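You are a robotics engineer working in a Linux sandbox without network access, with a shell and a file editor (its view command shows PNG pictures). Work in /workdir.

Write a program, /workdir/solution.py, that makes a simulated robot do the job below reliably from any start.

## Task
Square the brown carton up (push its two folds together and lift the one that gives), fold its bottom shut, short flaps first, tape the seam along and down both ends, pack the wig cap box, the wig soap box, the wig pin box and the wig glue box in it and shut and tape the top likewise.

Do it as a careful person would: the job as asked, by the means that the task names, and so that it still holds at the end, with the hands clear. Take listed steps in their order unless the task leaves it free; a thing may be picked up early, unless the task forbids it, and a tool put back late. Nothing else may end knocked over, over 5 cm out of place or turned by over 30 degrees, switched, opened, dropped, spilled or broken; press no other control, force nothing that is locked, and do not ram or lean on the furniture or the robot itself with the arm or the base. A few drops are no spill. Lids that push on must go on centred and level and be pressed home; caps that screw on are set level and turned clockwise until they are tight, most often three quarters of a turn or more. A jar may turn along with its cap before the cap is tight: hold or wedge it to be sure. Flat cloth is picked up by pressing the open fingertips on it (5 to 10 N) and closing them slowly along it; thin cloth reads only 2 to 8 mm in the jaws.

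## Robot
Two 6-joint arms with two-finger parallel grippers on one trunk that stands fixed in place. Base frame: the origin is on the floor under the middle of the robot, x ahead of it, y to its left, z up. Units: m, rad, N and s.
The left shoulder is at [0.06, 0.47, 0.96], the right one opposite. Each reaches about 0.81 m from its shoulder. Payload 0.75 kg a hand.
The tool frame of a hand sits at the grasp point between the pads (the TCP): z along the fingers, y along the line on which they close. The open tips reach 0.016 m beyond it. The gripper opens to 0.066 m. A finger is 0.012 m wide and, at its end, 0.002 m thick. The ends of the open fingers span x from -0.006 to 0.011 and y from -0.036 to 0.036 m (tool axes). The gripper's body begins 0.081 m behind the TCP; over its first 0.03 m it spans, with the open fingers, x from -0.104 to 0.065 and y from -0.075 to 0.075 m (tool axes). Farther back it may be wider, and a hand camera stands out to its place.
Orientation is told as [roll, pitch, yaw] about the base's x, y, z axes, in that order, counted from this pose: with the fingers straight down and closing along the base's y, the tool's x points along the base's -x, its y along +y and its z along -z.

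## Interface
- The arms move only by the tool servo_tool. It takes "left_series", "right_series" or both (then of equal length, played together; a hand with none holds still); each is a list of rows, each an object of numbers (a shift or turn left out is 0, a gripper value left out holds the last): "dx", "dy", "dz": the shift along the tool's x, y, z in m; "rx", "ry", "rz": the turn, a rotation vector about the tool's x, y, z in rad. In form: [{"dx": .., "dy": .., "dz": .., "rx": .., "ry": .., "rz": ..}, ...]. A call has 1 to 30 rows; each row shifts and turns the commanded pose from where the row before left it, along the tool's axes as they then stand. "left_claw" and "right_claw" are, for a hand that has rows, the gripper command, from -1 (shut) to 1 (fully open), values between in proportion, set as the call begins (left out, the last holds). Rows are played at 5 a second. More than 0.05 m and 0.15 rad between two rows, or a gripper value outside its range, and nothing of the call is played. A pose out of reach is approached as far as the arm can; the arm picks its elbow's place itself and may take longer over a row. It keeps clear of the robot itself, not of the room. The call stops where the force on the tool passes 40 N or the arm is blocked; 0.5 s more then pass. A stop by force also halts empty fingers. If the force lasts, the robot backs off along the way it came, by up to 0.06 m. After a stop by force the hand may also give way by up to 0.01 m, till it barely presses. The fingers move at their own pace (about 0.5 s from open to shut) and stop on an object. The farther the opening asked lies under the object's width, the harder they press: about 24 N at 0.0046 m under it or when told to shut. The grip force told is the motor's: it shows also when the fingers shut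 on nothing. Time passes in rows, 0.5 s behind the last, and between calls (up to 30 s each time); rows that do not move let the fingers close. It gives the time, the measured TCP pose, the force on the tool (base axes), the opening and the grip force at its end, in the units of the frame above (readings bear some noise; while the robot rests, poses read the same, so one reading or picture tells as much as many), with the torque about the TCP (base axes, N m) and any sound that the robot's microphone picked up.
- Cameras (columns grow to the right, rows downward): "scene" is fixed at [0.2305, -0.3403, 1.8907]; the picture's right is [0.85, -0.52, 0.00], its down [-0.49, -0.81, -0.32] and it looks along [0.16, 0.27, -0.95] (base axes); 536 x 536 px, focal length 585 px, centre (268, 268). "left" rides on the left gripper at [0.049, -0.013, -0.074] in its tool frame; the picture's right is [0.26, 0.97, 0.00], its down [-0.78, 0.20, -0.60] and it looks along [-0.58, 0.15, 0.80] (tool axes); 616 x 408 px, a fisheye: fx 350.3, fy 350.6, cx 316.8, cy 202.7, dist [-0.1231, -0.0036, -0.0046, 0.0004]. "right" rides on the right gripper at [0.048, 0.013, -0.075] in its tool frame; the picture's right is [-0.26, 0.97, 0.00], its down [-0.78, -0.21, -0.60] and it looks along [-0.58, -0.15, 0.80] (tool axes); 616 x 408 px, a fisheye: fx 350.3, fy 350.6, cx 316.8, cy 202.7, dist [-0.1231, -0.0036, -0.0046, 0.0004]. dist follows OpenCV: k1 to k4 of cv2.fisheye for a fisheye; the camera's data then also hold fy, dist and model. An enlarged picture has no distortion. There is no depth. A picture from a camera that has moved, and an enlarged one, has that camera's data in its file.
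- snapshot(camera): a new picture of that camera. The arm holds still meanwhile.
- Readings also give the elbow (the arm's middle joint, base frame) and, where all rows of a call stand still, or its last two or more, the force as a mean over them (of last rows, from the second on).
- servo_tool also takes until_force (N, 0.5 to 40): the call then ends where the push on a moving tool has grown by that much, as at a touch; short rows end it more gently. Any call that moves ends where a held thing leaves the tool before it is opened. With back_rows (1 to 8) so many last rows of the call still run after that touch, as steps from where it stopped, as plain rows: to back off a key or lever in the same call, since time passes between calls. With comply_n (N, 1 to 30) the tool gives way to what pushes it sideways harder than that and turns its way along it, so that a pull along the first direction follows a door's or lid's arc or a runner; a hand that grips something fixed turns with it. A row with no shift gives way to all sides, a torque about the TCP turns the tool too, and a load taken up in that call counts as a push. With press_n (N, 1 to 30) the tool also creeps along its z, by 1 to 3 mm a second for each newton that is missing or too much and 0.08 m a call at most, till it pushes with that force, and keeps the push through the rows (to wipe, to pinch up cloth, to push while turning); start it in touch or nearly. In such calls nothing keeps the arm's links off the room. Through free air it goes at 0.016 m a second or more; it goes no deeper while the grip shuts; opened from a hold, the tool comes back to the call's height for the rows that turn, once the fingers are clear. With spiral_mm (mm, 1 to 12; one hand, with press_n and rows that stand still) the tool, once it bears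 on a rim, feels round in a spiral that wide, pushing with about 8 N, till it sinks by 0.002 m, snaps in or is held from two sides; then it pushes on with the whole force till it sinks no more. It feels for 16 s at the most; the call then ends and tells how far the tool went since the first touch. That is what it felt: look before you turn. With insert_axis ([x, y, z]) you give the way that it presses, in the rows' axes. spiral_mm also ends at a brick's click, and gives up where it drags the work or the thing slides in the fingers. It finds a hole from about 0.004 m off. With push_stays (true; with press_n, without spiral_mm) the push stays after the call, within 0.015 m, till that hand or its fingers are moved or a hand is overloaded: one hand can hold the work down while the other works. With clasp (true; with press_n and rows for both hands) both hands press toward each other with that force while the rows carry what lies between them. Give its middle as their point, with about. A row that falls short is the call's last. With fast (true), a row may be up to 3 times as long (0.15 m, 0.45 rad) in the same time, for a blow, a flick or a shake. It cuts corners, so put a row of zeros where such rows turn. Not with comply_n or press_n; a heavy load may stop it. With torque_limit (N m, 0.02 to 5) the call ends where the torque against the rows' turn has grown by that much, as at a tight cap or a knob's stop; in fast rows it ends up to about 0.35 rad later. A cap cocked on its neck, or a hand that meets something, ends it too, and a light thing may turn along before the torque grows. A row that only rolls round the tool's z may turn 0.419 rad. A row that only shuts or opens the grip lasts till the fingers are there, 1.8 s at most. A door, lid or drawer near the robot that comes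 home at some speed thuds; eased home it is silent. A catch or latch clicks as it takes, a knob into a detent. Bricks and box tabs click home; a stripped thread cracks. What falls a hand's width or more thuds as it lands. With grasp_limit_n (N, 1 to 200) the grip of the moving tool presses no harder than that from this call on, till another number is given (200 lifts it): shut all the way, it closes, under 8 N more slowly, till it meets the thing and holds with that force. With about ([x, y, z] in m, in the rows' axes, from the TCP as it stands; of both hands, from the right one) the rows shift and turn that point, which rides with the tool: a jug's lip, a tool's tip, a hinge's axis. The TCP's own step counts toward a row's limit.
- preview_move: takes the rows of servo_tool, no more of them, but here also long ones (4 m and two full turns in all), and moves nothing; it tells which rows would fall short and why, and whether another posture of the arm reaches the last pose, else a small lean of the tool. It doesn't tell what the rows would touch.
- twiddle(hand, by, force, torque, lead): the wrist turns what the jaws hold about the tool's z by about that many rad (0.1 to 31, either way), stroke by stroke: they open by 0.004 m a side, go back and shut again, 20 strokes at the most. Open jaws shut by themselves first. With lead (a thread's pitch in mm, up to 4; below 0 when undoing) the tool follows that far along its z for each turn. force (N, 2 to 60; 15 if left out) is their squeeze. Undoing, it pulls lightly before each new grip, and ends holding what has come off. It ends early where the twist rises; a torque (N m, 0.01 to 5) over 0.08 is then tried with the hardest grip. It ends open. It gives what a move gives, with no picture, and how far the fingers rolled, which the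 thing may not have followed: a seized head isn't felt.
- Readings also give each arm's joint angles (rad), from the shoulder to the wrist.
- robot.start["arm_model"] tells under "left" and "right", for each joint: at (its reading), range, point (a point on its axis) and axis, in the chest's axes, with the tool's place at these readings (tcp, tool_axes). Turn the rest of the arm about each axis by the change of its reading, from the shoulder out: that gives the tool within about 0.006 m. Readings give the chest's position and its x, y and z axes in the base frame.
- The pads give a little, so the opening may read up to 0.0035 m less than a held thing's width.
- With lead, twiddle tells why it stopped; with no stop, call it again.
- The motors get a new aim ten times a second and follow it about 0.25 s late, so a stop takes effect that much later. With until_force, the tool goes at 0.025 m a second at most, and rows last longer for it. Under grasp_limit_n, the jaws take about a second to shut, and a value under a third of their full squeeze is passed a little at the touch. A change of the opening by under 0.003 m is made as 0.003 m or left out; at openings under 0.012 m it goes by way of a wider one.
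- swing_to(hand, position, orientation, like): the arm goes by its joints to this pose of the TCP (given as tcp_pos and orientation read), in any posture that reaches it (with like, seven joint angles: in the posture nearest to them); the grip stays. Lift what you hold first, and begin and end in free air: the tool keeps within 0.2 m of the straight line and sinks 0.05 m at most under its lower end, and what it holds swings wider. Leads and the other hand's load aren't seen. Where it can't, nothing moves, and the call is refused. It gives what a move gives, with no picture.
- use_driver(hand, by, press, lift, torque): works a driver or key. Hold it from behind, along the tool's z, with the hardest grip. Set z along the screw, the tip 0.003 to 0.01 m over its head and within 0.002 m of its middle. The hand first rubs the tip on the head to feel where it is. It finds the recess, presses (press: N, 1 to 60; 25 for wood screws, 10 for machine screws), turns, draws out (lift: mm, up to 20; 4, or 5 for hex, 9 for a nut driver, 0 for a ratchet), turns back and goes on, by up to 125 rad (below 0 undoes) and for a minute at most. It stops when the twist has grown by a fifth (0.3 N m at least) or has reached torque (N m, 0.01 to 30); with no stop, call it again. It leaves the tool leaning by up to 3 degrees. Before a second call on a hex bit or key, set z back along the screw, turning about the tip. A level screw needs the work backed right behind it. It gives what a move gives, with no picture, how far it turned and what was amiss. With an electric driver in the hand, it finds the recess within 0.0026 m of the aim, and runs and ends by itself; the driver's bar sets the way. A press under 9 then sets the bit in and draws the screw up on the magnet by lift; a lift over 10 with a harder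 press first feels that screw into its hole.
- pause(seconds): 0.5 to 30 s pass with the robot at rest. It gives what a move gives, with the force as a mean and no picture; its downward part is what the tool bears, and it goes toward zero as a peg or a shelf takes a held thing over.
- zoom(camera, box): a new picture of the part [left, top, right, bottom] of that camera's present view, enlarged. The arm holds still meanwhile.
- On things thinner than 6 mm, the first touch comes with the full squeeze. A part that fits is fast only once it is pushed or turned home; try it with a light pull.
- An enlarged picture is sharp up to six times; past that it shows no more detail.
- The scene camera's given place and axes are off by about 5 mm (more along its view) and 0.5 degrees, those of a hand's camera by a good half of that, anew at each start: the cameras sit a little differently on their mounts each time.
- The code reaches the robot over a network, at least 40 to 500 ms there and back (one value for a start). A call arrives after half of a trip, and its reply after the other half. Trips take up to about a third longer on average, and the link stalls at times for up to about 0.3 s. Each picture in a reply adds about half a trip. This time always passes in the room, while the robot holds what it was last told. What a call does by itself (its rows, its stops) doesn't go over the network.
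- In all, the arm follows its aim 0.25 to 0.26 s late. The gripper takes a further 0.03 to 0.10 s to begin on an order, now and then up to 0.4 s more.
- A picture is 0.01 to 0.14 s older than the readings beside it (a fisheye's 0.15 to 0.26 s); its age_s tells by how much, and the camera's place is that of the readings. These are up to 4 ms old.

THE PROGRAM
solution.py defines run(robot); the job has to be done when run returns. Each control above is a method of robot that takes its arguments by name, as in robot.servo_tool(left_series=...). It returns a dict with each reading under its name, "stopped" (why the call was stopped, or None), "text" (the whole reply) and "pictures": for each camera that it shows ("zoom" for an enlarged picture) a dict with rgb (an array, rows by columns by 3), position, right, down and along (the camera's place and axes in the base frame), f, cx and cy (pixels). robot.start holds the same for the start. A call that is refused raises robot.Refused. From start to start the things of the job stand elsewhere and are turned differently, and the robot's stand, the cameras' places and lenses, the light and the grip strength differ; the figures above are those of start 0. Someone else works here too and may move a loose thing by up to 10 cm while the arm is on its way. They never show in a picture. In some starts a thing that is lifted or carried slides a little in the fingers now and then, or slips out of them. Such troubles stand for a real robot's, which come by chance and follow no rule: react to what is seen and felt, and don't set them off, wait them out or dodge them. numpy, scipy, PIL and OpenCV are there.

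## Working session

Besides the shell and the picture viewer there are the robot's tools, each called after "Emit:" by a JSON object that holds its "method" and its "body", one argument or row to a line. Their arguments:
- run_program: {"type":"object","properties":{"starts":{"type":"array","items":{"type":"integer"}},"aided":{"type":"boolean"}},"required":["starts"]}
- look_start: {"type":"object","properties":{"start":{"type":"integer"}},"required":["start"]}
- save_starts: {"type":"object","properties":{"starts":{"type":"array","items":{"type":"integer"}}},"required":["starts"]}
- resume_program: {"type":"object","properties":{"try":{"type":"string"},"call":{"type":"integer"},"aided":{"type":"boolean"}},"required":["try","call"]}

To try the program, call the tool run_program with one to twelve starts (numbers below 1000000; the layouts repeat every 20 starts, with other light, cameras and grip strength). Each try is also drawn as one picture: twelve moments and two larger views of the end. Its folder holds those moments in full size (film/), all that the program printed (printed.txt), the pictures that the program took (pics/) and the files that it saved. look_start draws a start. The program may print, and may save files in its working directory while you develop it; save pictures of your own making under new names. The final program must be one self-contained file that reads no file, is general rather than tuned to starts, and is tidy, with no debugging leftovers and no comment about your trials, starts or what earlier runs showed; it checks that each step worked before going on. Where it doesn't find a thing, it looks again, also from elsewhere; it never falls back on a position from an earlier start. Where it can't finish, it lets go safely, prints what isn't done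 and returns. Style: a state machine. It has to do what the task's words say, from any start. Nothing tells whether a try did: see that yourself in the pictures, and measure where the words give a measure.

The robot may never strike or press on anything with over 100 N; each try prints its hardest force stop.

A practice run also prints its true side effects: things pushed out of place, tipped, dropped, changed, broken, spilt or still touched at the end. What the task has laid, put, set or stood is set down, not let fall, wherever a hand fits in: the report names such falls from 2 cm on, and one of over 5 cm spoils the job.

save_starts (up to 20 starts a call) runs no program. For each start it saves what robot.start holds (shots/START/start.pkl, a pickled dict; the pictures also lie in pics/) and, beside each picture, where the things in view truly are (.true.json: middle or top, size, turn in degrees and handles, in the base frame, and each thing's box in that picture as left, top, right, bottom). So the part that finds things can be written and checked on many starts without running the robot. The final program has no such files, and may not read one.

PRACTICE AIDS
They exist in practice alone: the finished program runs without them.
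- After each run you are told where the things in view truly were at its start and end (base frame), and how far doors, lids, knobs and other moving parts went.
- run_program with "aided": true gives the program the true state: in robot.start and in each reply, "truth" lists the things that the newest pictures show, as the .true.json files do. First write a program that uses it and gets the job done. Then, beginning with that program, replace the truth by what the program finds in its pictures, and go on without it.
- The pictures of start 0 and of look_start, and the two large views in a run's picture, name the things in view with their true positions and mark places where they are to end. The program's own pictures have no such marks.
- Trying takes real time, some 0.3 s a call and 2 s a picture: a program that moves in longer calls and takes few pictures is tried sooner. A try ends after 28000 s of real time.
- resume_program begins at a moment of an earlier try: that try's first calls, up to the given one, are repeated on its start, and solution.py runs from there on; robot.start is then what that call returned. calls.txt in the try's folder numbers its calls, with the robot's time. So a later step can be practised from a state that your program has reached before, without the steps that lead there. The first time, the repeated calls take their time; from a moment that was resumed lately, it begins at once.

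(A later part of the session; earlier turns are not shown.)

Emit:
{"method": "run_program", "body": {
  "starts": [31,47,35,42,40,36,49,50,53,57],
  "aided": true
}}

```text
start 31: the program ran to its end; ended at 166 s after 94 calls; force stops 0; side effects: none; picture: runs/103_start31/film.png
truly, at the start (base frame, m): brown carton middle [0.5, 0.215, 0.742], turned -90.0 degrees; wig cap box middle [0.383, -0.179, 0.761], turned -101.0 degrees; brown carton inside top [0.455, 0.215, 0.818], turned -90.0 degrees; wig soap box middle [0.468, -0.192, 0.76], turned -99.0 degrees; wig pin box middle [0.549, -0.204, 0.758], turned -98.0 degrees; wig glue box middle [0.62, -0.215, 0.759], turned -96.0 degrees; brown carton left bottom flap middle [0.415, 0.25, 0.748], turned to 0.0 degrees (shut 90.0, open 0.0); brown carton front bottom flap middle [0.411, 0.215, 0.742], turned to 0.0 degrees (shut 90.0, open 0.0); brown carton back bottom flap middle [0.411, 0.065, 0.751], turned to 0.0 degrees (shut 90.0, open 0.0); brown carton left wall middle [0.5, 0.25, 0.748], turned to 2.0 degrees (shut 90.0, open 0.0); brown carton back wall middle [0.5, 0.065, 0.751], turned to 178.0 degrees (shut 90.0, open 0.0); brown carton left top flap middle [0.585, 0.25, 0.748], turned to 0.0 degrees (shut 90.0, open 0.0); brown carton front top flap middle [0.589, 0.215, 0.742], turned to 0.0 degrees (shut 90.0, open 0.0); brown carton back top flap middle [0.589, 0.065, 0.751], turned to 0.0 degrees (shut 90.0, open 0.0); red tape gun middle [0.511, 0.477, 0.773], turned 8.0 degrees; packing tray middle [0.516, 0.477, 0.745], turned -82.0 degrees
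truly, at the end (base frame, m): brown carton middle [0.417, 0.059, 0.742], turned -91.0 degrees; wig cap box middle [0.383, -0.179, 0.761], turned -101.0 degrees; wig soap box middle [0.468, -0.192, 0.76], turned -99.0 degrees; wig pin box middle [0.549, -0.204, 0.758], turned -98.0 degrees; wig glue box middle [0.62, -0.215, 0.759], turned -96.0 degrees; brown carton left bottom flap middle [0.334, 0.173, 0.819], turned to 0.0 degrees (shut 90.0, open 0.0); brown carton right bottom flap middle [0.331, -0.051, 0.819], turned to -0.1 degrees (shut 90.0, open 0.0); brown carton left wall middle [0.419, 0.172, 0.819], turned to 90.6 degrees (shut 90.0, open 0.0); brown carton back bottom flap middle [0.329, 0.062, 0.895], turned to 0.5 degrees (shut 90.0, open 0.0); brown carton right wall middle [0.416, -0.052, 0.819], turned to 90.6 degrees (shut 90.0, open 0.0); brown carton back wall middle [0.417, 0.061, 0.895], turned to 89.4 degrees (shut 90.0, open 0.0); brown carton left top flap middle [0.504, 0.17, 0.819], turned to 0.0 degrees (shut 90.0, open 0.0); brown carton right top flap middle [0.501, -0.053, 0.819], turned to -0.0 degrees (shut 90.0, open 0.0); brown carton back top flap middle [0.506, 0.059, 0.895], turned to 0.0 degrees (shut 90.0, open 0.0); order tray middle [0.501, -0.197, 0.745], turned -99.0 degrees; red tape gun middle [0.511, 0.477, 0.773], turned 8.0 degrees
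truly, parts that move: brown carton left bottom flap turns from 90 (shut) to 0 (open) degrees: 0 at the start, 0 to 0 on the way, 0 at the end; brown carton front bottom flap turns from 90 (shut) to 0 (open) degrees: 0 at the start, 0 to 0.1 on the way, 0 at the end; brown carton back bottom flap turns from 90 (shut) to 0 (open) degrees: 0 at the start, 0 to 0.5 on the way, 0.5 at the end; brown carton left wall turns from 90 (shut) to 0 (open) degrees: 2 at the start, 2 to 135 on the way, 90.6 at the end; brown carton back wall turns from 90 (shut) to 0 (open) degrees: 178 at the start, 45 to 178 on the way, 89.4 at the end; brown carton left top flap turns from 90 (shut) to 0 (open) degrees: 0 at the start, 0 to 0 on the way, 0 at the end; brown carton front top flap turns from 90 (shut) to 0 (open) degrees: 0 at the start, 0 to 0 on the way, 0 at the end; brown carton back top flap turns from 90 (shut) to 0 (open) degrees: 0 at the start, 0 to 0 on the way, 0 at the end
END stand_up 0 4

start 47: the program ran to its end; ended at 174 s after 96 calls; force stops 0; side effects: none; picture: runs/103_start47/film.png
truly, at the start (base frame, m): wig cap box middle [0.325, -0.231, 0.761], turned -99.0 degrees; brown carton inside top [0.405, 0.165, 0.818], turned -90.0 degrees; wig soap box middle [0.411, -0.241, 0.76], turned -97.0 degrees; wig pin box middle [0.492, -0.25, 0.758], turned -95.0 degrees; wig glue box middle [0.564, -0.258, 0.759], turned -94.0 degrees; brown carton left bottom flap middle [0.365, 0.2, 0.748], turned to 0.0 degrees (shut 90.0, open 0.0); brown carton front bottom flap middle [0.361, 0.165, 0.742], turned to 0.0 degrees (shut 90.0, open 0.0); brown carton left wall middle [0.45, 0.2, 0.748], turned to 2.0 degrees (shut 90.0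, open 0.0); brown carton back bottom flap middle [0.361, 0.015, 0.751], turned to 0.0 degrees (shut 90.0, open 0.0); brown carton back wall middle [0.45, 0.015, 0.751], turned to 178.0 degrees (shut 90.0, open 0.0); brown carton left top flap middle [0.535, 0.2, 0.748], turned to 0.0 degrees (shut 90.0, open 0.0); brown carton right wall middle [0.45, -0.02, 0.744], turned to 2.0 degrees (shut 90.0, open 0.0); brown carton front top flap middle [0.539, 0.165, 0.742], turned to 0.0 degrees (shut 90.0, open 0.0); brown carton back top flap middle [0.539, 0.015, 0.751], turned to 0.0 degrees (shut 90.0, open 0.0); order tray middle [0.445, -0.244, 0.745], turned -96.0 degrees; red tape gun middle [0.466, 0.395, 0.773], turned 0.0 degrees
truly, at the end (base frame, m): brown carton middle [0.421, 0.074, 0.742], turned -89.0 degrees; wig cap box middle [0.325, -0.231, 0.761], turned -99.0 degrees; wig soap box middle [0.411, -0.241, 0.76], turned -97.0 degrees; wig pin box middle [0.492, -0.25, 0.758], turned -95.0 degrees; wig glue box middle [0.564, -0.258, 0.759], turned -94.0 degrees; brown carton left bottom flap middle [0.333, 0.181, 0.819], turned to 0.0 degrees (shut 90.0, open 0.0); brown carton right bottom flap middle [0.338, -0.042, 0.818], turned to -0.0 degrees (shut 90.0, open 0.0); brown carton left wall middle [0.418, 0.183, 0.819], turned to 88.2 degrees (shut 90.0, open 0.0); brown carton back bottom flap middle [0.332, 0.067, 0.895], turned to 0.4 degrees (shut 90.0, open 0.0); brown carton right wall middle [0.423, -0.04, 0.819], turned to 88.2 degrees (shut 90.0, open 0.0); brown carton back wall middle [0.421, 0.069, 0.895], turned to 91.8 degrees (shut 90.0, open 0.0); brown carton left top flap middle [0.503, 0.185, 0.819], turned to 0.0 degrees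 (shut 90.0, open 0.0); brown carton right top flap middle [0.508, -0.038, 0.818], turned to -0.0 degrees (shut 90.0, open 0.0); brown carton back top flap middle [0.509, 0.071, 0.895], turned to 0.0 degrees (shut 90.0, open 0.0); red tape gun middle [0.466, 0.395, 0.773], turned 0.0 degrees; order tray middle [0.445, -0.244, 0.745], turned -96.0 degrees
truly, parts that move: brown carton left bottom flap turns from 90 (shut) to 0 (open) degrees: 0 at the start, 0 to 0 on the way, 0 at the end; brown carton front bottom flap turns from 90 (shut) to 0 (open) degrees: 0 at the start, 0 to 0 on the way, 0 at the end; brown carton left wall turns from 90 (shut) to 0 (open) degrees: 2 at the start, 2 to 135 on the way, 88.2 at the end; brown carton back bottom flap turns from 90 (shut) to 0 (open) degrees: 0 at the start, 0 to 0.4 on the way, 0.4 at the end; brown carton back wall turns from 90 (shut) to 0 (open) degrees: 178 at the start, 45 to 178 on the way, 91.8 at the end; brown carton left top flap turns from 90 (shut) to 0 (open) degrees: 0 at the start, 0 to 0 on the way, 0 at the end; brown carton right wall turns from 90 (shut) to 0 (open) degrees: 2 at the start, 2 to 135 on the way, 88.2 at the end; brown carton front top flap turns from 90 (shut) to 0 (open) degrees: 0 at the start, 0 to 0 on the way, 0 at the end
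END stand_up 0 4

start 35: the program ran to its end; ended at 217 s after 117 calls; force stops 0; side effects: none; picture: runs/103_start35/film.png
truly, at the start (base frame, m): brown carton middle [0.5, 0.115, 0.742], turned -90.0 degrees; wig cap box middle [0.38, -0.307, 0.761], turned -95.0 degrees; brown carton inside top [0.455, 0.115, 0.818], turned -90.0 degrees; wig soap box middle [0.466, -0.31, 0.76], turned -93.0 degrees; wig pin box middle [0.548, -0.314, 0.758], turned -92.0 degrees; wig glue box middle [0.62, -0.317, 0.759], turned -90.0 degrees; order tray middle [0.5, -0.312, 0.745], turned -93.0 degrees; brown carton right bottom flap middle [0.415, -0.07, 0.744], turned to -0.0 degrees (shut 90.0, open 0.0); brown carton right wall middle [0.5, -0.07, 0.744], turned to 2.0 degrees (shut 90.0, open 0.0); brown carton back bottom flap middle [0.411, -0.035, 0.751], turned to 0.0 degrees (shut 90.0, open 0.0); brown carton front bottom flap middle [0.411, 0.115, 0.742], turned to 0.0 degrees (shut 90.0, open 0.0); brown carton left bottom flap middle [0.415, 0.15, 0.748], turned to 0.0 degrees (shut 90.0, open 0.0); brown carton back wall middle [0.5, -0.035, 0.751], turned to 178.0 degrees (shut 90.0, open 0.0); brown carton back top flap middle [0.589, -0.035, 0.751], turned to 0.0 degrees (shut 90.0, open 0.0); brown carton left wall middle [0.5, 0.15, 0.748], turned to 2.0 degrees (shut 90.0, open 0.0); brown carton left top flap middle [0.585, 0.15, 0.748], turned to 0.0 degrees (shut 90.0, open 0.0)
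truly, at the end (base frame, m): brown carton middle [0.408, 0.062, 0.742], turned -90.0 degrees; wig cap box middle [0.38, -0.307, 0.761], turned -95.0 degrees; wig soap box middle [0.466, -0.31, 0.76], turned -93.0 degrees; wig pin box middle [0.548, -0.314, 0.758], turned -92.0 degrees; wig glue box middle [0.62, -0.317, 0.759], turned -90.0 degrees; brown carton left bottom flap middle [0.322, 0.174, 0.819], turned to 0.0 degrees (shut 90.0, open 0.0); brown carton right bottom flap middle [0.324, -0.05, 0.819], turned to -0.1 degrees (shut 90.0, open 0.0); brown carton back bottom flap middle [0.319, 0.063, 0.895], turned to 0.6 degrees (shut 90.0, open 0.0); brown carton left wall middle [0.407, 0.175, 0.819], turned to 90.7 degrees (shut 90.0, open 0.0); brown carton right wall middle [0.409, -0.049, 0.819], turned to 90.7 degrees (shut 90.0, open 0.0); brown carton back wall middle [0.408, 0.064, 0.895], turned to 89.3 degrees (shut 90.0, open 0.0); brown carton left top flap middle [0.492, 0.175, 0.819], turned to 0.0 degrees (shut 90.0, open 0.0); brown carton right top flap middle [0.494, -0.048, 0.819], turned to -0.0 degrees (shut 90.0, open 0.0); brown carton back top flap middle [0.497, 0.065, 0.895], turned to 0.0 degrees (shut 90.0, open 0.0); red tape gun middle [0.511, 0.394, 0.773], turned -5.0 degrees; packing tray middle [0.515, 0.393, 0.745], turned -95.0 degrees
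truly, parts that move: brown carton right bottom flap turns from 90 (shut) to 0 (open) degrees: -0 at the start, -0.1 to -0 on the way, -0.1 at the end; brown carton right wall turns from 90 (shut) to 0 (open) degrees: 2 at the start, 2 to 135 on the way, 90.7 at the end; brown carton back bottom flap turns from 90 (shut) to 0 (open) degrees: 0 at the start, 0 to 0.6 on the way, 0.6 at the end; brown carton front bottom flap turns from 90 (shut) to 0 (open) degrees: 0 at the start, 0 to 0.1 on the way, 0 at the end; brown carton left bottom flap turns from 90 (shut) to 0 (open) degrees: 0 at the start, 0 to 0 on the way, 0 at the end; brown carton back wall turns from 90 (shut) to 0 (open) degrees: 178 at the start, 45 to 178 on the way, 89.3 at the end; brown carton back top flap turns from 90 (shut) to 0 (open) degrees: 0 at the start, 0 to 0 on the way, 0 at the end; brown carton left wall turns from 90 (shut) to 0 (open) degrees: 2 at the start, 2 to 135 on the way, 90.7 at the end
END stand_up 0 4

start 42: the program ran to its end; ended at 163 s after 96 calls; force stops 0; side effects: none; picture: runs/103_start42/film.png
truly, at the start (base frame, m): brown carton middle [0.5, 0.065, 0.742], turned -90.0 degrees; wig cap box middle [0.386, -0.372, 0.761], turned -78.0 degrees; brown carton inside top [0.455, 0.065, 0.818], turned -90.0 degrees; wig soap box middle [0.47, -0.351, 0.76], turned -76.0 degrees; wig pin box middle [0.549, -0.331, 0.758], turned -75.0 degrees; wig glue box middle [0.619, -0.313, 0.759], turned -73.0 degrees; brown carton left bottom flap middle [0.415, 0.1, 0.748], turned to 0.0 degrees (shut 90.0, open 0.0); brown carton front bottom flap middle [0.411, 0.065, 0.742], turned to 0.0 degrees (shut 90.0, open 0.0); brown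 carton left wall middle [0.5, 0.1, 0.748], turned to 2.0 degrees (shut 90.0, open 0.0); order tray middle [0.503, -0.343, 0.745], turned -76.0 degrees; brown carton back bottom flap middle [0.411, -0.085, 0.751], turned to 0.0 degrees (shut 90.0, open 0.0); brown carton left top flap middle [0.585, 0.1, 0.748], turned to 0.0 degrees (shut 90.0, open 0.0); brown carton right bottom flap middle [0.415, -0.12, 0.744], turned to -0.0 degrees (shut 90.0, open 0.0); brown carton back wall middle [0.5, -0.085, 0.751], turned to 178.0 degrees (shut 90.0, open 0.0); red tape gun middle [0.505, 0.309, 0.773], turned -1.0 degrees; brown carton front top flap middle [0.589, 0.065, 0.742], turned to 0.0 degrees (shut 90.0, open 0.0)
truly, at the end (base frame, m): brown carton middle [0.416, 0.025, 0.742], turned -89.0 degrees; wig cap box middle [0.386, -0.372, 0.761], turned -78.0 degrees; wig soap box middle [0.47, -0.351, 0.76], turned -76.0 degrees; wig pin box middle [0.549, -0.331, 0.758], turned -75.0 degrees; wig glue box middle [0.619, -0.313, 0.759], turned -73.0 degrees; brown carton left bottom flap middle [0.33, 0.132, 0.819], turned to 0.0 degrees (shut 90.0, open 0.0); brown carton right bottom flap middle [0.332, -0.092, 0.818], turned to -0.0 degrees (shut 90.0, open 0.0); brown carton back bottom flap middle [0.327, 0.017, 0.895], turned to 0.5 degrees (shut 90.0, open 0.0); brown carton left wall middle [0.415, 0.133, 0.819], turned to 87.2 degrees (shut 90.0, open 0.0); brown carton right wall middle [0.417, -0.091, 0.819], turned to 87.2 degrees (shut 90.0, open 0.0); brown carton back wall middle [0.416, 0.018, 0.895], turned to 92.8 degrees (shut 90.0, open 0.0); brown carton left top flap middle [0.5, 0.134, 0.819], turned to 0.0 degrees (shut 90.0, open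 0.0); brown carton right top flap middle [0.502, -0.09, 0.818], turned to -0.0 degrees (shut 90.0, open 0.0); brown carton back top flap middle [0.505, 0.018, 0.895], turned to 0.0 degrees (shut 90.0, open 0.0); red tape gun middle [0.505, 0.309, 0.773], turned -1.0 degrees; packing tray middle [0.51, 0.308, 0.745], turned -91.0 degrees
truly, parts that move: brown carton left bottom flap turns from 90 (shut) to 0 (open) degrees: 0 at the start, 0 to 0 on the way, 0 at the end; brown carton front bottom flap turns from 90 (shut) to 0 (open) degrees: 0 at the start, 0 to 0.1 on the way, 0.1 at the end; brown carton left wall turns from 90 (shut) to 0 (open) degrees: 2 at the start, 2 to 135 on the way, 87.2 at the end; brown carton back bottom flap turns from 90 (shut) to 0 (open) degrees: 0 at the start, 0 to 0.5 on the way, 0.5 at the end; brown carton left top flap turns from 90 (shut) to 0 (open) degrees: 0 at the start, 0 to 0 on the way, 0 at the end; brown carton right bottom flap turns from 90 (shut) to 0 (open) degrees: -0 at the start, -0.1 to -0 on the way, -0 at the end; brown carton back wall turns from 90 (shut) to 0 (open) degrees: 178 at the start, 45 to 178 on the way, 92.8 at the end; brown carton front top flap turns from 90 (shut) to 0 (open) degrees: 0 at the start, 0 to 0 on the way, -0 at the end
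END stand_up 0 4

start 40: the program ran to its end; ended at 171 s after 96 calls; force stops 0; side effects: none; picture: runs/103_start40/film.png
truly, at the start (base frame, m): brown carton middle [0.5, 0.165, 0.742], turned -90.0 degrees; wig cap box middle [0.391, -0.276, 0.761], turned -79.0 degrees; brown carton inside top [0.455, 0.165, 0.818], turned -90.0 degrees; wig soap box middle [0.475, -0.256, 0.76], turned -78.0 degrees; wig pin box middle [0.555, -0.238, 0.758], turned -76.0 degrees; wig glue box middle [0.625, -0.222, 0.759], turned -75.0 degrees; order tray middle [0.508, -0.249, 0.745], turned -77.0 degrees; brown carton right bottom flap middle [0.415, -0.02, 0.744], turned to -0.0 degrees (shut 90.0, open 0.0); brown carton back bottom flap middle [0.411, 0.015, 0.751], turned to 0.0 degrees (shut 90.0, open 0.0); brown carton front bottom flap middle [0.411, 0.165, 0.742], turned to 0.0 degrees (shut 90.0, open 0.0); brown carton left bottom flap middle [0.415, 0.2, 0.748], turned to 0.0 degrees (shut 90.0, open 0.0); brown carton back wall middle [0.5, 0.015, 0.751], turned to 178.0 degrees (shut 90.0, open 0.0); brown carton left wall middle [0.5, 0.2, 0.748], turned to 2.0 degrees (shut 90.0, open 0.0); brown carton back top flap middle [0.589, 0.015, 0.751], turned to 0.0 degrees (shut 90.0, open 0.0); brown carton left top flap middle [0.585, 0.2, 0.748], turned to 0.0 degrees (shut 90.0, open 0.0); brown carton front top flap middle [0.589, 0.165, 0.742], turned to 0.0 degrees (shut 90.0, open 0.0)
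truly, at the end (base frame, m): brown carton middle [0.423, 0.072, 0.742], turned -91.0 degrees; wig cap box middle [0.391, -0.276, 0.761], turned -79.0 degrees; wig soap box middle [0.475, -0.256, 0.76], turned -78.0 degrees; wig pin box middle [0.555, -0.238, 0.758], turned -76.0 degrees; wig glue box middle [0.625, -0.222, 0.759], turned -75.0 degrees; brown carton left bottom flap middle [0.339, 0.182, 0.819], turned to 0.0 degrees (shut 90.0, open 0.0); brown carton back bottom flap middle [0.334, 0.067, 0.895], turned to 0.3 degrees (shut 90.0, open 0.0); brown carton right bottom flap middle [0.336, -0.042, 0.818], turned to 0.1 degrees (shut 90.0, open 0.0); brown carton left wall middle [0.424, 0.181, 0.819], turned to 87.5 degrees (shut 90.0, open 0.0); brown carton right wall middle [0.421, -0.043, 0.819], turned to 87.5 degrees (shut 90.0, open 0.0); brown carton back wall middle [0.423, 0.066, 0.895], turned to 92.5 degrees (shut 90.0, open 0.0); brown carton left top flap middle [0.509, 0.179, 0.819], turned to 0.0 degrees (shut 90.0, open 0.0); brown carton right top flap middle [0.506, -0.044, 0.818], turned to -0.0 degrees (shut 90.0, open 0.0); brown carton back top flap middle [0.511, 0.064, 0.895], turned to 0.0 degrees (shut 90.0, open 0.0); red tape gun middle [0.501, 0.411, 0.773], turned 3.0 degrees; order tray middle [0.508, -0.249, 0.745], turned -77.0 degrees
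truly, parts that move: brown carton right bottom flap turns from 90 (shut) to 0 (open) degrees: -0 at the start, -0.1 to 0.1 on the way, 0.1 at the end; brown carton back bottom flap turns from 90 (shut) to 0 (open) degrees: 0 at the start, 0 to 0.5 on the way, 0.3 at the end; brown carton front bottom flap turns from 90 (shut) to 0 (open) degrees: 0 at the start, 0 to 0.2 on the way, 0.2 at the end; brown carton left bottom flap turns from 90 (shut) to 0 (open) degrees: 0 at the start, 0 to 0 on the way, 0 at the end; brown carton back wall turns from 90 (shut) to 0 (open) degrees: 178 at the start, 45 to 178 on the way, 92.5 at the end; brown carton left wall turns from 90 (shut) to 0 (open) degrees: 2 at the start, 2 to 135 on the way, 87.5 at the end; brown carton back top flap turns from 90 (shut) to 0 (open) degrees: 0 at the start, 0 to 0 on the way, 0 at the end; brown carton left top flap turns from 90 (shut) to 0 (open) degrees: 0 at the start, 0 to 0 on the way, 0 at the end
END stand_up 0 4

start 36: the program ran to its end; ended at 151 s after 83 calls; force stops 0; side effects: none; picture: runs/103_start36/film.png
truly, at the start (base frame, m): brown carton middle [0.4, 0.215, 0.742], turned -90.0 degrees; wig cap box middle [0.295, -0.199, 0.761], turned -81.0 degrees; brown carton inside top [0.355, 0.215, 0.818], turned -90.0 degrees; wig soap box middle [0.379, -0.182, 0.76], turned -79.0 degrees; wig pin box middle [0.459, -0.166, 0.758], turned -78.0 degrees; wig glue box middle [0.53, -0.152, 0.759], turned -76.0 degrees; order tray middle [0.412, -0.176, 0.745], turned -79.0 degrees; brown carton right bottom flap middle [0.315, 0.03, 0.744], turned to -0.0 degrees (shut 90.0, open 0.0); brown carton back bottom flap middle [0.311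, 0.065, 0.751], turned to 0.0 degrees (shut 90.0, open 0.0); brown carton left bottom flap middle [0.315, 0.25, 0.748], turned to 0.0 degrees (shut 90.0, open 0.0); brown carton back wall middle [0.4, 0.065, 0.751], turned to 178.0 degrees (shut 90.0, open 0.0); brown carton left wall middle [0.4, 0.25, 0.748], turned to 2.0 degrees (shut 90.0, open 0.0); brown carton front bottom flap middle [0.311, 0.215, 0.742], turned to 0.0 degrees (shut 90.0, open 0.0); brown carton left top flap middle [0.485, 0.25, 0.748], turned to 0.0 degrees (shut 90.0, open 0.0); brown carton back top flap middle [0.489, 0.065, 0.751], turned to 0.0 degrees (shut 90.0, open 0.0); brown carton front top flap middle [0.489, 0.215, 0.742], turned to 0.0 degrees (shut 90.0, open 0.0)
truly, at the end (base frame, m): brown carton middle [0.403, 0.062, 0.742], turned -90.0 degrees; wig cap box middle [0.295, -0.199, 0.761], turned -81.0 degrees; wig soap box middle [0.379, -0.182, 0.76], turned -79.0 degrees; wig pin box middle [0.459, -0.166, 0.758], turned -78.0 degrees; wig glue box middle [0.53, -0.152, 0.759], turned -76.0 degrees; brown carton left bottom flap middle [0.317, 0.176, 0.819], turned to 0.0 degrees (shut 90.0, open 0.0); brown carton right bottom flap middle [0.319, -0.048, 0.819], turned to -0.0 degrees (shut 90.0, open 0.0); brown carton left wall middle [0.402, 0.176, 0.819], turned to 91.6 degrees (shut 90.0, open 0.0); brown carton back bottom flap middle [0.314, 0.066, 0.895], turned to 0.0 degrees (shut 90.0, open 0.0); brown carton right wall middle [0.404, -0.048, 0.819], turned to 91.6 degrees (shut 90.0, open 0.0); brown carton back wall middle [0.403, 0.066, 0.895], turned to 88.4 degrees (shut 90.0, open 0.0); brown carton left top flap middle [0.487, 0.177, 0.819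], turned to 0.0 degrees (shut 90.0, open 0.0); brown carton right top flap middle [0.489, -0.047, 0.819], turned to -0.0 degrees (shut 90.0, open 0.0); brown carton back top flap middle [0.492, 0.067, 0.895], turned to 0.0 degrees (shut 90.0, open 0.0); order tray middle [0.412, -0.176, 0.745], turned -79.0 degrees; red tape gun middle [0.401, 0.487, 0.773], turned 0.0 degrees
truly, parts that move: brown carton right bottom flap turns from 90 (shut) to 0 (open) degrees: -0 at the start, -0 to -0 on the way, -0 at the end; brown carton back bottom flap turns from 90 (shut) to 0 (open) degrees: 0 at the start, 0 to 0 on the way, 0 at the end; brown carton left bottom flap turns from 90 (shut) to 0 (open) degrees: 0 at the start, 0 to 0 on the way, 0 at the end; brown carton back wall turns from 90 (shut) to 0 (open) degrees: 178 at the start, 45 to 178 on the way, 88.4 at the end; brown carton left wall turns from 90 (shut) to 0 (open) degrees: 2 at the start, 2 to 135 on the way, 91.6 at the end; brown carton front bottom flap turns from 90 (shut) to 0 (open) degrees: 0 at the start, 0 to 0 on the way, 0 at the end; brown carton left top flap turns from 90 (shut) to 0 (open) degrees: 0 at the start, 0 to 0 on the way, 0 at the end; brown carton back top flap turns from 90 (shut) to 0 (open) degrees: 0 at the start, 0 to 0 on the way, 0 at the end
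END stand_up 0 4

start 49: the program ran to its end; ended at 152 s after 83 calls; force stops 0; side effects: none; picture: runs/103_start49/film.png
truly, at the start (base frame, m): brown carton middle [0.4, 0.165, 0.742], turned -90.0 degrees; wig cap box middle [0.278, -0.202, 0.761], turned -97.0 degrees; brown carton inside top [0.355, 0.165, 0.818], turned -90.0 degrees; wig soap box middle [0.364, -0.209, 0.76], turned -95.0 degrees; wig pin box middle [0.445, -0.216, 0.758], turned -94.0 degrees; wig glue box middle [0.517, -0.222, 0.759], turned -92.0 degrees; brown carton left bottom flap middle [0.315, 0.2, 0.748], turned to 0.0 degrees (shut 90.0, open 0.0); brown carton front bottom flap middle [0.311, 0.165, 0.742], turned to 0.0 degrees (shut 90.0, open 0.0); brown carton left wall middle [0.4, 0.2, 0.748], turned to 2.0 degrees (shut 90.0, open 0.0); brown carton back bottom flap middle [0.311, 0.015, 0.751], turned to 0.0 degrees (shut 90.0, open 0.0); order tray middle [0.398, -0.212, 0.745], turned -95.0 degrees; brown carton back wall middle [0.4, 0.015, 0.751], turned to 178.0 degrees (shut 90.0, open 0.0); brown carton left top flap middle [0.485, 0.2, 0.748], turned to 0.0 degrees (shut 90.0, open 0.0); brown carton front top flap middle [0.489, 0.165, 0.742], turned to 0.0 degrees (shut 90.0, open 0.0); brown carton back top flap middle [0.489, 0.015, 0.751], turned to 0.0 degrees (shut 90.0, open 0.0); red tape gun middle [0.401, 0.418, 0.773], turned -4.0 degrees
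truly, at the end (base frame, m): brown carton middle [0.402, 0.068, 0.742], turned -90.0 degrees; wig cap box middle [0.278, -0.202, 0.761], turned -97.0 degrees; wig soap box middle [0.364, -0.209, 0.76], turned -95.0 degrees; wig pin box middle [0.445, -0.216, 0.758], turned -94.0 degrees; wig glue box middle [0.517, -0.222, 0.759], turned -92.0 degrees; brown carton left bottom flap middle [0.317, 0.18, 0.819], turned to 0.0 degrees (shut 90.0, open 0.0); brown carton right bottom flap middle [0.317, -0.043, 0.818], turned to -0.0 degrees (shut 90.0, open 0.0); brown carton back bottom flap middle [0.313, 0.068, 0.895], turned to 0.0 degrees (shut 90.0, open 0.0); brown carton left wall middle [0.402, 0.18, 0.819], turned to 89.8 degrees (shut 90.0, open 0.0); brown carton right wall middle [0.402, -0.044, 0.819], turned to 89.8 degrees (shut 90.0, open 0.0); brown carton back wall middle [0.402, 0.068, 0.895], turned to 90.2 degrees (shut 90.0, open 0.0); brown carton left top flap middle [0.487, 0.18, 0.819], turned to 0.0 degrees (shut 90.0, open 0.0); brown carton right top flap middle [0.486, -0.044, 0.818], turned to -0.0 degrees (shut 90.0, open 0.0); brown carton back top flap middle [0.491, 0.068, 0.895], turned to 0.0 degrees (shut 90.0, open 0.0); order tray middle [0.398, -0.212, 0.745], turned -95.0 degrees; red tape gun middle [0.401, 0.418, 0.773], turned -4.0 degrees
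truly, parts that move: brown carton left bottom flap turns from 90 (shut) to 0 (open) degrees: 0 at the start, 0 to 0 on the way, 0 at the end; brown carton front bottom flap turns from 90 (shut) to 0 (open) degrees: 0 at the start, 0 to 0 on the way, -0 at the end; brown carton left wall turns from 90 (shut) to 0 (open) degrees: 2 at the start, 2 to 135 on the way, 89.8 at the end; brown carton back bottom flap turns from 90 (shut) to 0 (open) degrees: 0 at the start, 0 to 0 on the way, 0 at the end; brown carton back wall turns from 90 (shut) to 0 (open) degrees: 178 at the start, 45 to 178 on the way, 90.2 at the end; brown carton left top flap turns from 90 (shut) to 0 (open) degrees: 0 at the start, 0 to 0 on the way, 0 at the end; brown carton front top flap turns from 90 (shut) to 0 (open) degrees: 0 at the start, 0 to 0 on the way, -0 at the end; brown carton back top flap turns from 90 (shut) to 0 (open) degrees: 0 at the start, 0 to 0 on the way, 0 at the end
END stand_up 0 4

start 50: the program ran to its end; ended at 176 s after 93 calls; force stops 0; side effects: none; picture: runs/103_start50/film.png
truly, at the start (base frame, m): brown carton middle [0.346, 0.193, 0.742], turned -92.0 degrees; wig cap box middle [0.242, -0.18, 0.761], turned -96.0 degrees; brown carton inside top [0.301, 0.195, 0.818], turned -92.0 degrees; wig soap box middle [0.328, -0.186, 0.76], turned -95.0 degrees; wig pin box middle [0.41, -0.192, 0.758], turned -93.0 degrees; wig glue box middle [0.482, -0.197, 0.759], turned -92.0 degrees; brown carton left top flap middle [0.432, 0.225, 0.748], turned to 0.0 degrees (shut 90.0, open 0.0); brown carton left wall middle [0.347, 0.228, 0.748], turned to 2.0 degrees (shut 90.0, open 0.0); brown carton front top flap middle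 [0.435, 0.19, 0.742], turned to 0.0 degrees (shut 90.0, open 0.0); brown carton back wall middle [0.34, 0.043, 0.751], turned to 178.0 degrees (shut 90.0, open 0.0); order tray middle [0.362, -0.189, 0.745], turned -94.0 degrees; brown carton left bottom flap middle [0.262, 0.231, 0.748], turned to 0.0 degrees (shut 90.0, open 0.0); brown carton back top flap middle [0.429, 0.04, 0.751], turned to 0.0 degrees (shut 90.0, open 0.0); brown carton back bottom flap middle [0.252, 0.047, 0.751], turned to 0.0 degrees (shut 90.0, open 0.0); brown carton front bottom flap middle [0.257, 0.196, 0.742], turned to 0.0 degrees (shut 90.0, open 0.0); red tape gun middle [0.357, 0.491, 0.773], turned -11.0 degrees
truly, at the end (base frame, m): brown carton middle [0.402, 0.06, 0.742], turned -92.0 degrees; wig cap box middle [0.242, -0.18, 0.761], turned -96.0 degrees; wig soap box middle [0.328, -0.186, 0.76], turned -95.0 degrees; wig pin box middle [0.41, -0.192, 0.758], turned -93.0 degrees; wig glue box middle [0.482, -0.197, 0.759], turned -92.0 degrees; brown carton left bottom flap middle [0.322, 0.176, 0.819], turned to 0.0 degrees (shut 90.0, open 0.0); brown carton right bottom flap middle [0.313, -0.047, 0.819], turned to -0.0 degrees (shut 90.0, open 0.0); brown carton left wall middle [0.407, 0.173, 0.819], turned to 90.6 degrees (shut 90.0, open 0.0); brown carton back bottom flap middle [0.314, 0.066, 0.895], turned to 0.0 degrees (shut 90.0, open 0.0); brown carton right wall middle [0.398, -0.051, 0.819], turned to 90.6 degrees (shut 90.0, open 0.0); brown carton back wall middle [0.403, 0.062, 0.895], turned to 89.4 degrees (shut 90.0, open 0.0); brown carton left top flap middle [0.492, 0.17, 0.819], turned to 0.0 degrees (shut 90.0, open 0.0); brown carton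 right top flap middle [0.483, -0.054, 0.819], turned to 0.0 degrees (shut 90.0, open 0.0); order tray middle [0.362, -0.189, 0.745], turned -94.0 degrees; brown carton back top flap middle [0.491, 0.059, 0.895], turned to 0.4 degrees (shut 90.0, open 0.0); red tape gun middle [0.357, 0.491, 0.773], turned -11.0 degrees
truly, parts that move: brown carton left top flap turns from 90 (shut) to 0 (open) degrees: 0 at the start, 0 to 0 on the way, 0 at the end; brown carton left wall turns from 90 (shut) to 0 (open) degrees: 2 at the start, 2 to 135 on the way, 90.6 at the end; brown carton front top flap turns from 90 (shut) to 0 (open) degrees: 0 at the start, 0 to 0.2 on the way, 0.2 at the end; brown carton back wall turns from 90 (shut) to 0 (open) degrees: 178 at the start, 45 to 178 on the way, 89.4 at the end; brown carton left bottom flap turns from 90 (shut) to 0 (open) degrees: 0 at the start, 0 to 0 on the way, 0 at the end; brown carton back top flap turns from 90 (shut) to 0 (open) degrees: 0 at the start, 0 to 0.4 on the way, 0.4 at the end; brown carton back bottom flap turns from 90 (shut) to 0 (open) degrees: 0 at the start, 0 to 0 on the way, 0 at the end; brown carton front bottom flap turns from 90 (shut) to 0 (open) degrees: 0 at the start, 0 to 0 on the way, 0 at the end
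END stand_up 0 4

start 53: the program ran to its end; ended at 166 s after 97 calls; force stops 0; side effects: none; picture: runs/103_start53/film.png
truly, at the start (base frame, m): brown carton middle [0.348, 0.165, 0.742], turned -90.0 degrees; wig cap box middle [0.25, -0.207, 0.761], turned -107.0 degrees; brown carton inside top [0.303, 0.165, 0.818], turned -90.0 degrees; wig soap box middle [0.333, -0.228, 0.76], turned -105.0 degrees; wig pin box middle [0.413, -0.249, 0.758], turned -103.0 degrees; wig glue box middle [0.482, -0.267, 0.759], turned -102.0 degrees; brown carton front top flap middle [0.437, 0.165, 0.742], turned to 0.0 degrees (shut 90.0, open 0.0); brown carton left top flap middle [0.433, 0.2, 0.748], turned to 0.0 degrees (shut 90.0, open 0.0); brown carton left wall middle [0.348, 0.2, 0.748], turned to 2.0 degrees (shut 90.0, open 0.0); brown carton back top flap middle [0.436, 0.015, 0.751], turned to 0.0 degrees (shut 90.0, open 0.0); brown carton back wall middle [0.348, 0.015, 0.751], turned to 178.0 degrees (shut 90.0, open 0.0); brown carton left bottom flap middle [0.263, 0.2, 0.748], turned to 0.0 degrees (shut 90.0, open 0.0); brown carton front bottom flap middle [0.259, 0.165, 0.742], turned to 0.0 degrees (shut 90.0, open 0.0); brown carton back bottom flap middle [0.259, 0.015, 0.751], turned to 0.0 degrees (shut 90.0, open 0.0); brown carton right bottom flap middle [0.263, -0.02, 0.744], turned to -0.0 degrees (shut 90.0, open 0.0); carton leaflet middle [0.674, 0.137, 0.873], turned -95.0 degrees
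truly, at the end (base frame, m): brown carton middle [0.423, 0.069, 0.742], turned -87.0 degrees; wig cap box middle [0.25, -0.207, 0.761], turned -107.0 degrees; wig soap box middle [0.333, -0.228, 0.76], turned -105.0 degrees; wig pin box middle [0.413, -0.249, 0.758], turned -103.0 degrees; wig glue box middle [0.482, -0.267, 0.759], turned -102.0 degrees; brown carton left bottom flap middle [0.332, 0.174, 0.819], turned to 0.0 degrees (shut 90.0, open 0.0); brown carton right bottom flap middle [0.344, -0.049, 0.818], turned to -0.0 degrees (shut 90.0, open 0.0); brown carton left wall middle [0.417, 0.178, 0.819], turned to 88.1 degrees (shut 90.0, open 0.0); brown carton back bottom flap middle [0.334, 0.06, 0.895], turned to 0.0 degrees (shut 90.0, open 0.0); brown carton right wall middle [0.429, -0.045, 0.819], turned to 88.1 degrees (shut 90.0, open 0.0); brown carton back wall middle [0.423, 0.064, 0.895], turned to 91.9 degrees (shut 90.0, open 0.0); brown carton left top flap middle [0.502, 0.183, 0.819], turned to 0.0 degrees (shut 90.0, open 0.0); red tape gun middle [0.358, 0.437, 0.773], turned -5.0 degrees; order tray middle [0.366, -0.237, 0.745], turned -104.0 degrees; brown carton back top flap middle [0.512, 0.069, 0.895], turned to 0.5 degrees (shut 90.0, open 0.0); brown carton right top flap middle [0.513, -0.041, 0.818], turned to -0.1 degrees (shut 90.0, open 0.0)
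truly, parts that move: brown carton front top flap turns from 90 (shut) to 0 (open) degrees: 0 at the start, 0 to 0.1 on the way, 0.1 at the end; brown carton left top flap turns from 90 (shut) to 0 (open) degrees: 0 at the start, 0 to 0 on the way, 0 at the end; brown carton left wall turns from 90 (shut) to 0 (open) degrees: 2 at the start, 2 to 135 on the way, 88.1 at the end; brown carton back top flap turns from 90 (shut) to 0 (open) degrees: 0 at the start, 0 to 0.5 on the way, 0.5 at the end; brown carton back wall turns from 90 (shut) to 0 (open) degrees: 178 at the start, 45 to 178 on the way, 91.9 at the end; brown carton left bottom flap turns from 90 (shut) to 0 (open) degrees: 0 at the start, 0 to 0 on the way, 0 at the end; brown carton front bottom flap turns from 90 (shut) to 0 (open) degrees: 0 at the start, 0 to 0 on the way, 0 at the end; brown carton back bottom flap turns from 90 (shut) to 0 (open) degrees: 0 at the start, 0 to 0 on the way, 0 at the end
END stand_up 0 4

start 57: the program ran to its end; ended at 241 s after 119 calls; force stops 0; side effects: none; picture: runs/103_start57/film.png
truly, at the start (base frame, m): brown carton middle [0.35, 0.165, 0.742], turned -90.0 degrees; wig cap box middle [0.231, -0.233, 0.761], turned -102.0 degrees; brown carton inside top [0.305, 0.165, 0.818], turned -90.0 degrees; wig soap box middle [0.316, -0.248, 0.76], turned -101.0 degrees; wig pin box middle [0.396, -0.262, 0.758], turned -99.0 degrees; wig glue box middle [0.467, -0.274, 0.759], turned -97.0 degrees; order tray middle [0.349, -0.254, 0.745], turned -100.0 degrees; brown carton right wall middle [0.35, -0.02, 0.744], turned to 2.0 degrees (shut 90.0, open 0.0); brown carton left wall middle [0.35, 0.2, 0.748], turned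 to 2.0 degrees (shut 90.0, open 0.0); brown carton right top flap middle [0.435, -0.02, 0.744], turned to -0.0 degrees (shut 90.0, open 0.0); brown carton left bottom flap middle [0.265, 0.2, 0.748], turned to 0.0 degrees (shut 90.0, open 0.0); brown carton front bottom flap middle [0.261, 0.165, 0.742], turned to 0.0 degrees (shut 90.0, open 0.0); brown carton back wall middle [0.35, 0.015, 0.751], turned to 178.0 degrees (shut 90.0, open 0.0); brown carton back bottom flap middle [0.261, 0.015, 0.751], turned to 0.0 degrees (shut 90.0, open 0.0); brown carton left top flap middle [0.435, 0.2, 0.748], turned to 0.0 degrees (shut 90.0, open 0.0); brown carton right bottom flap middle [0.265, -0.02, 0.744], turned to -0.0 degrees (shut 90.0, open 0.0)
truly, at the end (base frame, m): brown carton middle [0.401, 0.07, 0.742], turned -80.0 degrees; wig cap box middle [0.231, -0.233, 0.761], turned -102.0 degrees; wig soap box middle [0.316, -0.248, 0.76], turned -101.0 degrees; wig pin box middle [0.396, -0.262, 0.758], turned -99.0 degrees; wig glue box middle [0.467, -0.274, 0.759], turned -97.0 degrees; brown carton left bottom flap middle [0.298, 0.164, 0.819], turned to 1.4 degrees (shut 90.0, open 0.0); brown carton right bottom flap middle [0.337, -0.056, 0.818], turned to 0.0 degrees (shut 90.0, open 0.0); brown carton left wall middle [0.382, 0.18, 0.819], turned to 89.8 degrees (shut 90.0, open 0.0); brown carton back bottom flap middle [0.314, 0.054, 0.896], turned to -0.7 degrees (shut 90.0, open 0.0); brown carton back wall middle [0.401, 0.069, 0.895], turned to 90.2 degrees (shut 90.0, open 0.0); brown carton right wall middle [0.421, -0.041, 0.819], turned to 89.8 degrees (shut 90.0, open 0.0); brown carton left top flap middle [0.465, 0.194, 0.819], turned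 to 0.0 degrees (shut 90.0, open 0.0); red tape gun middle [0.355, 0.399, 0.773], turned -1.0 degrees; brown carton back top flap middle [0.489, 0.085, 0.895], turned to 0.0 degrees (shut 90.0, open 0.0); packing tray middle [0.359, 0.398, 0.745], turned -91.0 degrees; order tray middle [0.349, -0.254, 0.745], turned -100.0 degrees
truly, parts that move: brown carton right wall turns from 90 (shut) to 0 (open) degrees: 2 at the start, 2 to 135 on the way, 89.8 at the end; brown carton left wall turns from 90 (shut) to 0 (open) degrees: 2 at the start, 2 to 135 on the way, 89.8 at the end; brown carton right top flap turns from 90 (shut) to 0 (open) degrees: -0 at the start, -0 to -0 on the way, 0 at the end; brown carton left bottom flap turns from 90 (shut) to 0 (open) degrees: 0 at the start, 0 to 3.1 on the way, 1.4 at the end; brown carton front bottom flap turns from 90 (shut) to 0 (open) degrees: 0 at the start, 0 to 0 on the way, 0 at the end; brown carton back wall turns from 90 (shut) to 0 (open) degrees: 178 at the start, 45 to 178 on the way, 90.2 at the end; brown carton back bottom flap turns from 90 (shut) to 0 (open) degrees: 0 at the start, -0.8 to 0 on the way, -0.7 at the end; brown carton left top flap turns from 90 (shut) to 0 (open) degrees: 0 at the start, 0 to 0 on the way, 0 at the end
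END stand_up 0 4
```

```bash
cd /workdir && cat tools/sq.sh && bash tools/sq.sh 103_start35 103_start57; for s in 31 47 42 40 36 49 50 53; do grep -h -E "span|TROUBLE" runs/103_start$s/log.txt; done
```

```text
cd /workdir; for r in "$@"; do echo == $r; awk '/STATE stand_up/{exit} /STATE (square)/{p=1} p' runs/$r/log.txt | grep "pressed\|opening\|opened\|TROUBLE\|span" | sed 's/a move was stopped: stopped in//; s/: the force on the tool passed its limit at \([0-9]*\) N.*/ \1N/; s/ ez [-0-9,]*//g; s/ fl [-0-9,]*//g; s/ w0//g; s/{.*//; s/  */ /g' | cut -c1-110 | head -14; done
== 103_start35
 [84 t120] pressed L m 0,0,0 R m -3,3,-1 | true 409,54,746 az86 co2
 span 362.8 333.2 
 [85 t124] opening L m -9,-14,1 R m -7,13,4 | true 406,30,746 az90 co2
 TROUBLE the flat carton doesn't open
 [104 t175] pressed L m 0,-1,1 R m -2,3,-2 | true 406,44,746 az89 co2
 span 363.0 355.2 
 [105 t179] opening L m -1,-3,0 R m 0,3,3 | true 406,48,774 az90 co24
 [106 t186] opened L m 0,-2,7 R m 1,-1,1 | true 408,39,894 az90 co134
== 103_start57
 [84 t136] pressed L m 0,-1,0 R m 0,3,1 | true 395,61,746 az93 co2
 span 363.2 332.6 
 [85 t140] opening L m -7,-12,1 R m -10,16,4 | true 394,42,746 az95 co2
 TROUBLE the flat carton doesn't open
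 [107 t199] pressed L m -1,-1,0 R m 0,2,0 | true 393,56,746 az94 co2
 span 362.8 354.9 
 [108 t202] opening L m -2,-2,0 R m -1,4,5 | true 392,62,774 az94 co24
 [109 t209] opened L m -1,-4,5 R m 1,1,2 | true 397,43,895 az-174 co135
    span 372.7 363.5 {'left': array([-2.3, 12.3, -2.8]), 'right': array([ 0. , 10.1,  0.3])}
    span 364.3 355.9 {'left': array([-1. , 12. ,  1.1]), 'right': array([ 1.3, 16.6,  2.5])}
    span 363.2 355.9 {'left': array([ 1.1, 11.9,  0.9]), 'right': array([-2.4, 16.3,  2.2])}
    span 364.4 356.4 {'left': array([-1.2, 11.6,  0.9]), 'right': array([ 1.8, 16.6,  2.2])}
    span 369.0 361.5 {'left': array([-2.3, 11.6,  0.4]), 'right': array([ 0.3, 12.4,  3.5])}
    span 363.7 356.2 {'left': array([-2.2, 10. ,  0.8]), 'right': array([ 0.3, 14.2,  2.2])}
    span 368.3 360.2 {'left': array([-0.8, 11.4,  0.5]), 'right': array([-0.7, 12.8,  3.3])}
    span 364.8 356.3 {'left': array([-0.7,  9.3,  2.1]), 'right': array([ 0.7, 12.3,  3.5])}
```

```bash
cd /workdir && for s in 35 57 31 47 42 40 36 49 50 53; do echo == $s; grep -h -E "table \{|pressed|opening" runs/103_start$s/log.txt | cut -c1-200; done; cat tools/h.py
```

```text
== 35
    table {'left': array([-1.3, 12.9, -1.6]), 'right': array([ -1.8, -13.2,  -1. ])}
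  [84 t120] pressed L m 0,0,0 w0 R m -3,3,-1 w0 | true 409,54,746 az86 ez 10,-1,0 co2 fl 0,0,0,0
  [85 t124] opening L m -9,-14,1 w0 R m -7,13,4 w0 | true 406,30,746 az90 ez 10,0,0 co2 fl 0,0,0,0
    table {'left': array([-1.5, 13.3, -1.5]), 'right': array([ -1.6, -12.8,  -0.8])}
  [104 t175] pressed L m 0,-1,1 w0 R m -2,3,-2 w0 | true 406,44,746 az89 ez 10,0,0 co2 fl 0,0,0,0
  [105 t179] opening L m -1,-3,0 w0 R m 0,3,3 w0 | true 406,48,774 az90 ez 10,0,0 co24 fl 0,0,0,0
== 57
    table {'left': array([ 0.3, 12.4,  1. ]), 'right': array([  1.8, -10.9,   1.1])}
  [84 t136] pressed L m 0,-1,0 w0 R m 0,3,1 w0 | true 395,61,746 az93 ez 10,1,0 co2 fl 0,0,0,0
  [85 t140] opening L m -7,-12,1 w0 R m -10,16,4 w0 | true 394,42,746 az95 ez 10,1,0 co2 fl 0,0,0,0
    table {'left': array([-1.8, 13. ,  1.6]), 'right': array([  2.4, -11. ,   1.2])}
  [107 t199] pressed L m -1,-1,0 w0 R m 0,2,0 w0 | true 393,56,746 az94 ez 10,1,0 co2 fl 0,0,0,0
  [108 t202] opening L m -2,-2,0 w0 R m -1,4,5 w0 | true 392,62,774 az94 ez 10,1,0 co24 fl 0,0,0,0
== 31
    table {'left': array([-2.3, 12.3, -2.8]), 'right': array([ -0.2, -12.7,  -0.9])}
  [81 t123] pressed L m 1,0,0 w0 R m 1,0,-2 w0 | true 418,122,746 az89 ez 10,0,0 co2 fl 0,0,0,0
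  [82 t128] opening L m 1,-1,0 w0 R m 0,3,10 w0 | true 420,127,778 az89 ez 10,0,0 co27 fl 0,0,0,0
== 47
    table {'left': array([-1. , 12. ,  1.1]), 'right': array([  0.9, -12.8,   1.3])}
  [84 t132] pressed L m 0,-1,0 w0 R m -1,0,-1 w0 | true 417,75,746 az89 ez 10,0,0 co2 fl 0,0,0,0
  [85 t136] opening L m 0,-1,0 w0 R m 1,3,8 w0 | true 417,81,776 az90 ez 10,0,0 co26 fl 0,0,0,0
== 42
    table {'left': array([ 1.1, 11.9,  0.9]), 'right': array([ -2.1, -11.6,   1. ])}
  [82 t120] pressed L m 0,0,0 w0 R m -1,2,-1 w0 | true 413,-28,746 az89 ez 10,0,0 co2 fl 0,0,0,0
  [83 t124] opening L m -2,-2,1 w0 R m 2,3,5 w0 | true 412,-23,775 az90 ez 10,0,0 co25 fl 0,0,0,0
== 40
    table {'left': array([-1.2, 11.6,  0.9]), 'right': array([  0.9, -12.6,   1. ])}
  [84 t130] pressed L m 0,0,0 w0 R m 1,0,-1 w0 | true 420,65,746 az88 ez 10,0,0 co2 fl 0,0,0,0
  [85 t134] opening L m 0,-1,0 w0 R m 3,2,6 w0 | true 420,71,776 az88 ez 10,0,0 co25 fl 0,0,0,0
== 36
    table {'left': array([-2.3, 11.6,  0.4]), 'right': array([  0.3, -12.2,   2.3])}
  [70 t107] pressed L m 0,0,0 w0 R m 1,0,-4 w0 | true 400,149,746 az90 ez 10,0,0 co2 fl 0,0,0,0
  [71 t111] opening L m 0,0,0 w0 R m -1,2,6 w0 | true 402,155,776 az91 ez 10,0,0 co25 fl 0,0,0,0
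== 49
    table {'left': array([-2.2, 10. ,  0.8]), 'right': array([  0.3, -12.4,   1. ])}
  [70 t106] pressed L m 0,0,0 w0 R m -1,2,-1 w0 | true 400,102,746 az90 ez 10,0,0 co2 fl 0,0,0,0
  [71 t110] opening L m 0,-1,1 w0 R m 1,3,5 w0 | true 401,106,775 az90 ez 10,0,0 co25 fl 0,0,0,0
== 50
    table {'left': array([-0.8, 11.4,  0.5]), 'right': array([ -1.5, -13.5,   2.1])}
  [81 t131] pressed L m 0,0,0 w0 R m -1,0,-2 w0 | true 401,114,746 az88 ez 10,0,0 co2 fl 0,0,0,0
  [82 t136] opening L m 0,-1,0 w0 R m 0,2,5 w0 | true 401,119,775 az88 ez 10,0,0 co25 fl 0,0,0,0
== 53
    table {'left': array([-0.7,  9.3,  2.1]), 'right': array([  1.3, -11.1,   2.3])}
  [84 t123] pressed L m 0,0,0 w0 R m -1,2,-3 w0 | true 421,72,746 az92 ez 10,0,0 co2 fl 0,0,0,0
  [85 t127] opening L m -2,-3,0 w0 R m 1,3,7 w0 | true 420,76,776 az92 ez 10,0,0 co26 fl 0,0,0,0
import pickle,sys,glob,numpy as np
exec(''.join(open(f).read() for f in sorted(glob.glob('/workdir/src/[a-d]_*.py'))))
np.set_printoptions(precision=1,suppress=True,linewidth=200)
d=glob.glob('/workdir/runs/%s*'%sys.argv[1])[0]; a,b=int(sys.argv[2]),int(sys.argv[3]); hands=sys.argv[4:] or HANDS
f=open(d+'/hist.pkl','rb')
while True:
    try: n,k,r,arms=pickle.load(f)
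    except EOFError: break
    if a<=n<=b:
        s='%d %s t%.0f'%(n,k[:5],r.get('time',0))
        for h in hands:
            if h+'_tcp_pos' not in r: continue
            A=Arm(h); A.__dict__.update(arms[h]); A.read(r)
            s+=' | %s tip %s goal %s sent-mot %s F %s push %s w%.0f'%(h[0],apply(A.at,TIP*Z)*1000,apply(A.goal,TIP*Z)*1000,(A.sent[:3,3]-forward(h,A.motors)[:3,3])*1000,A.force,A.push,A.width*1000)
        print(s)
```

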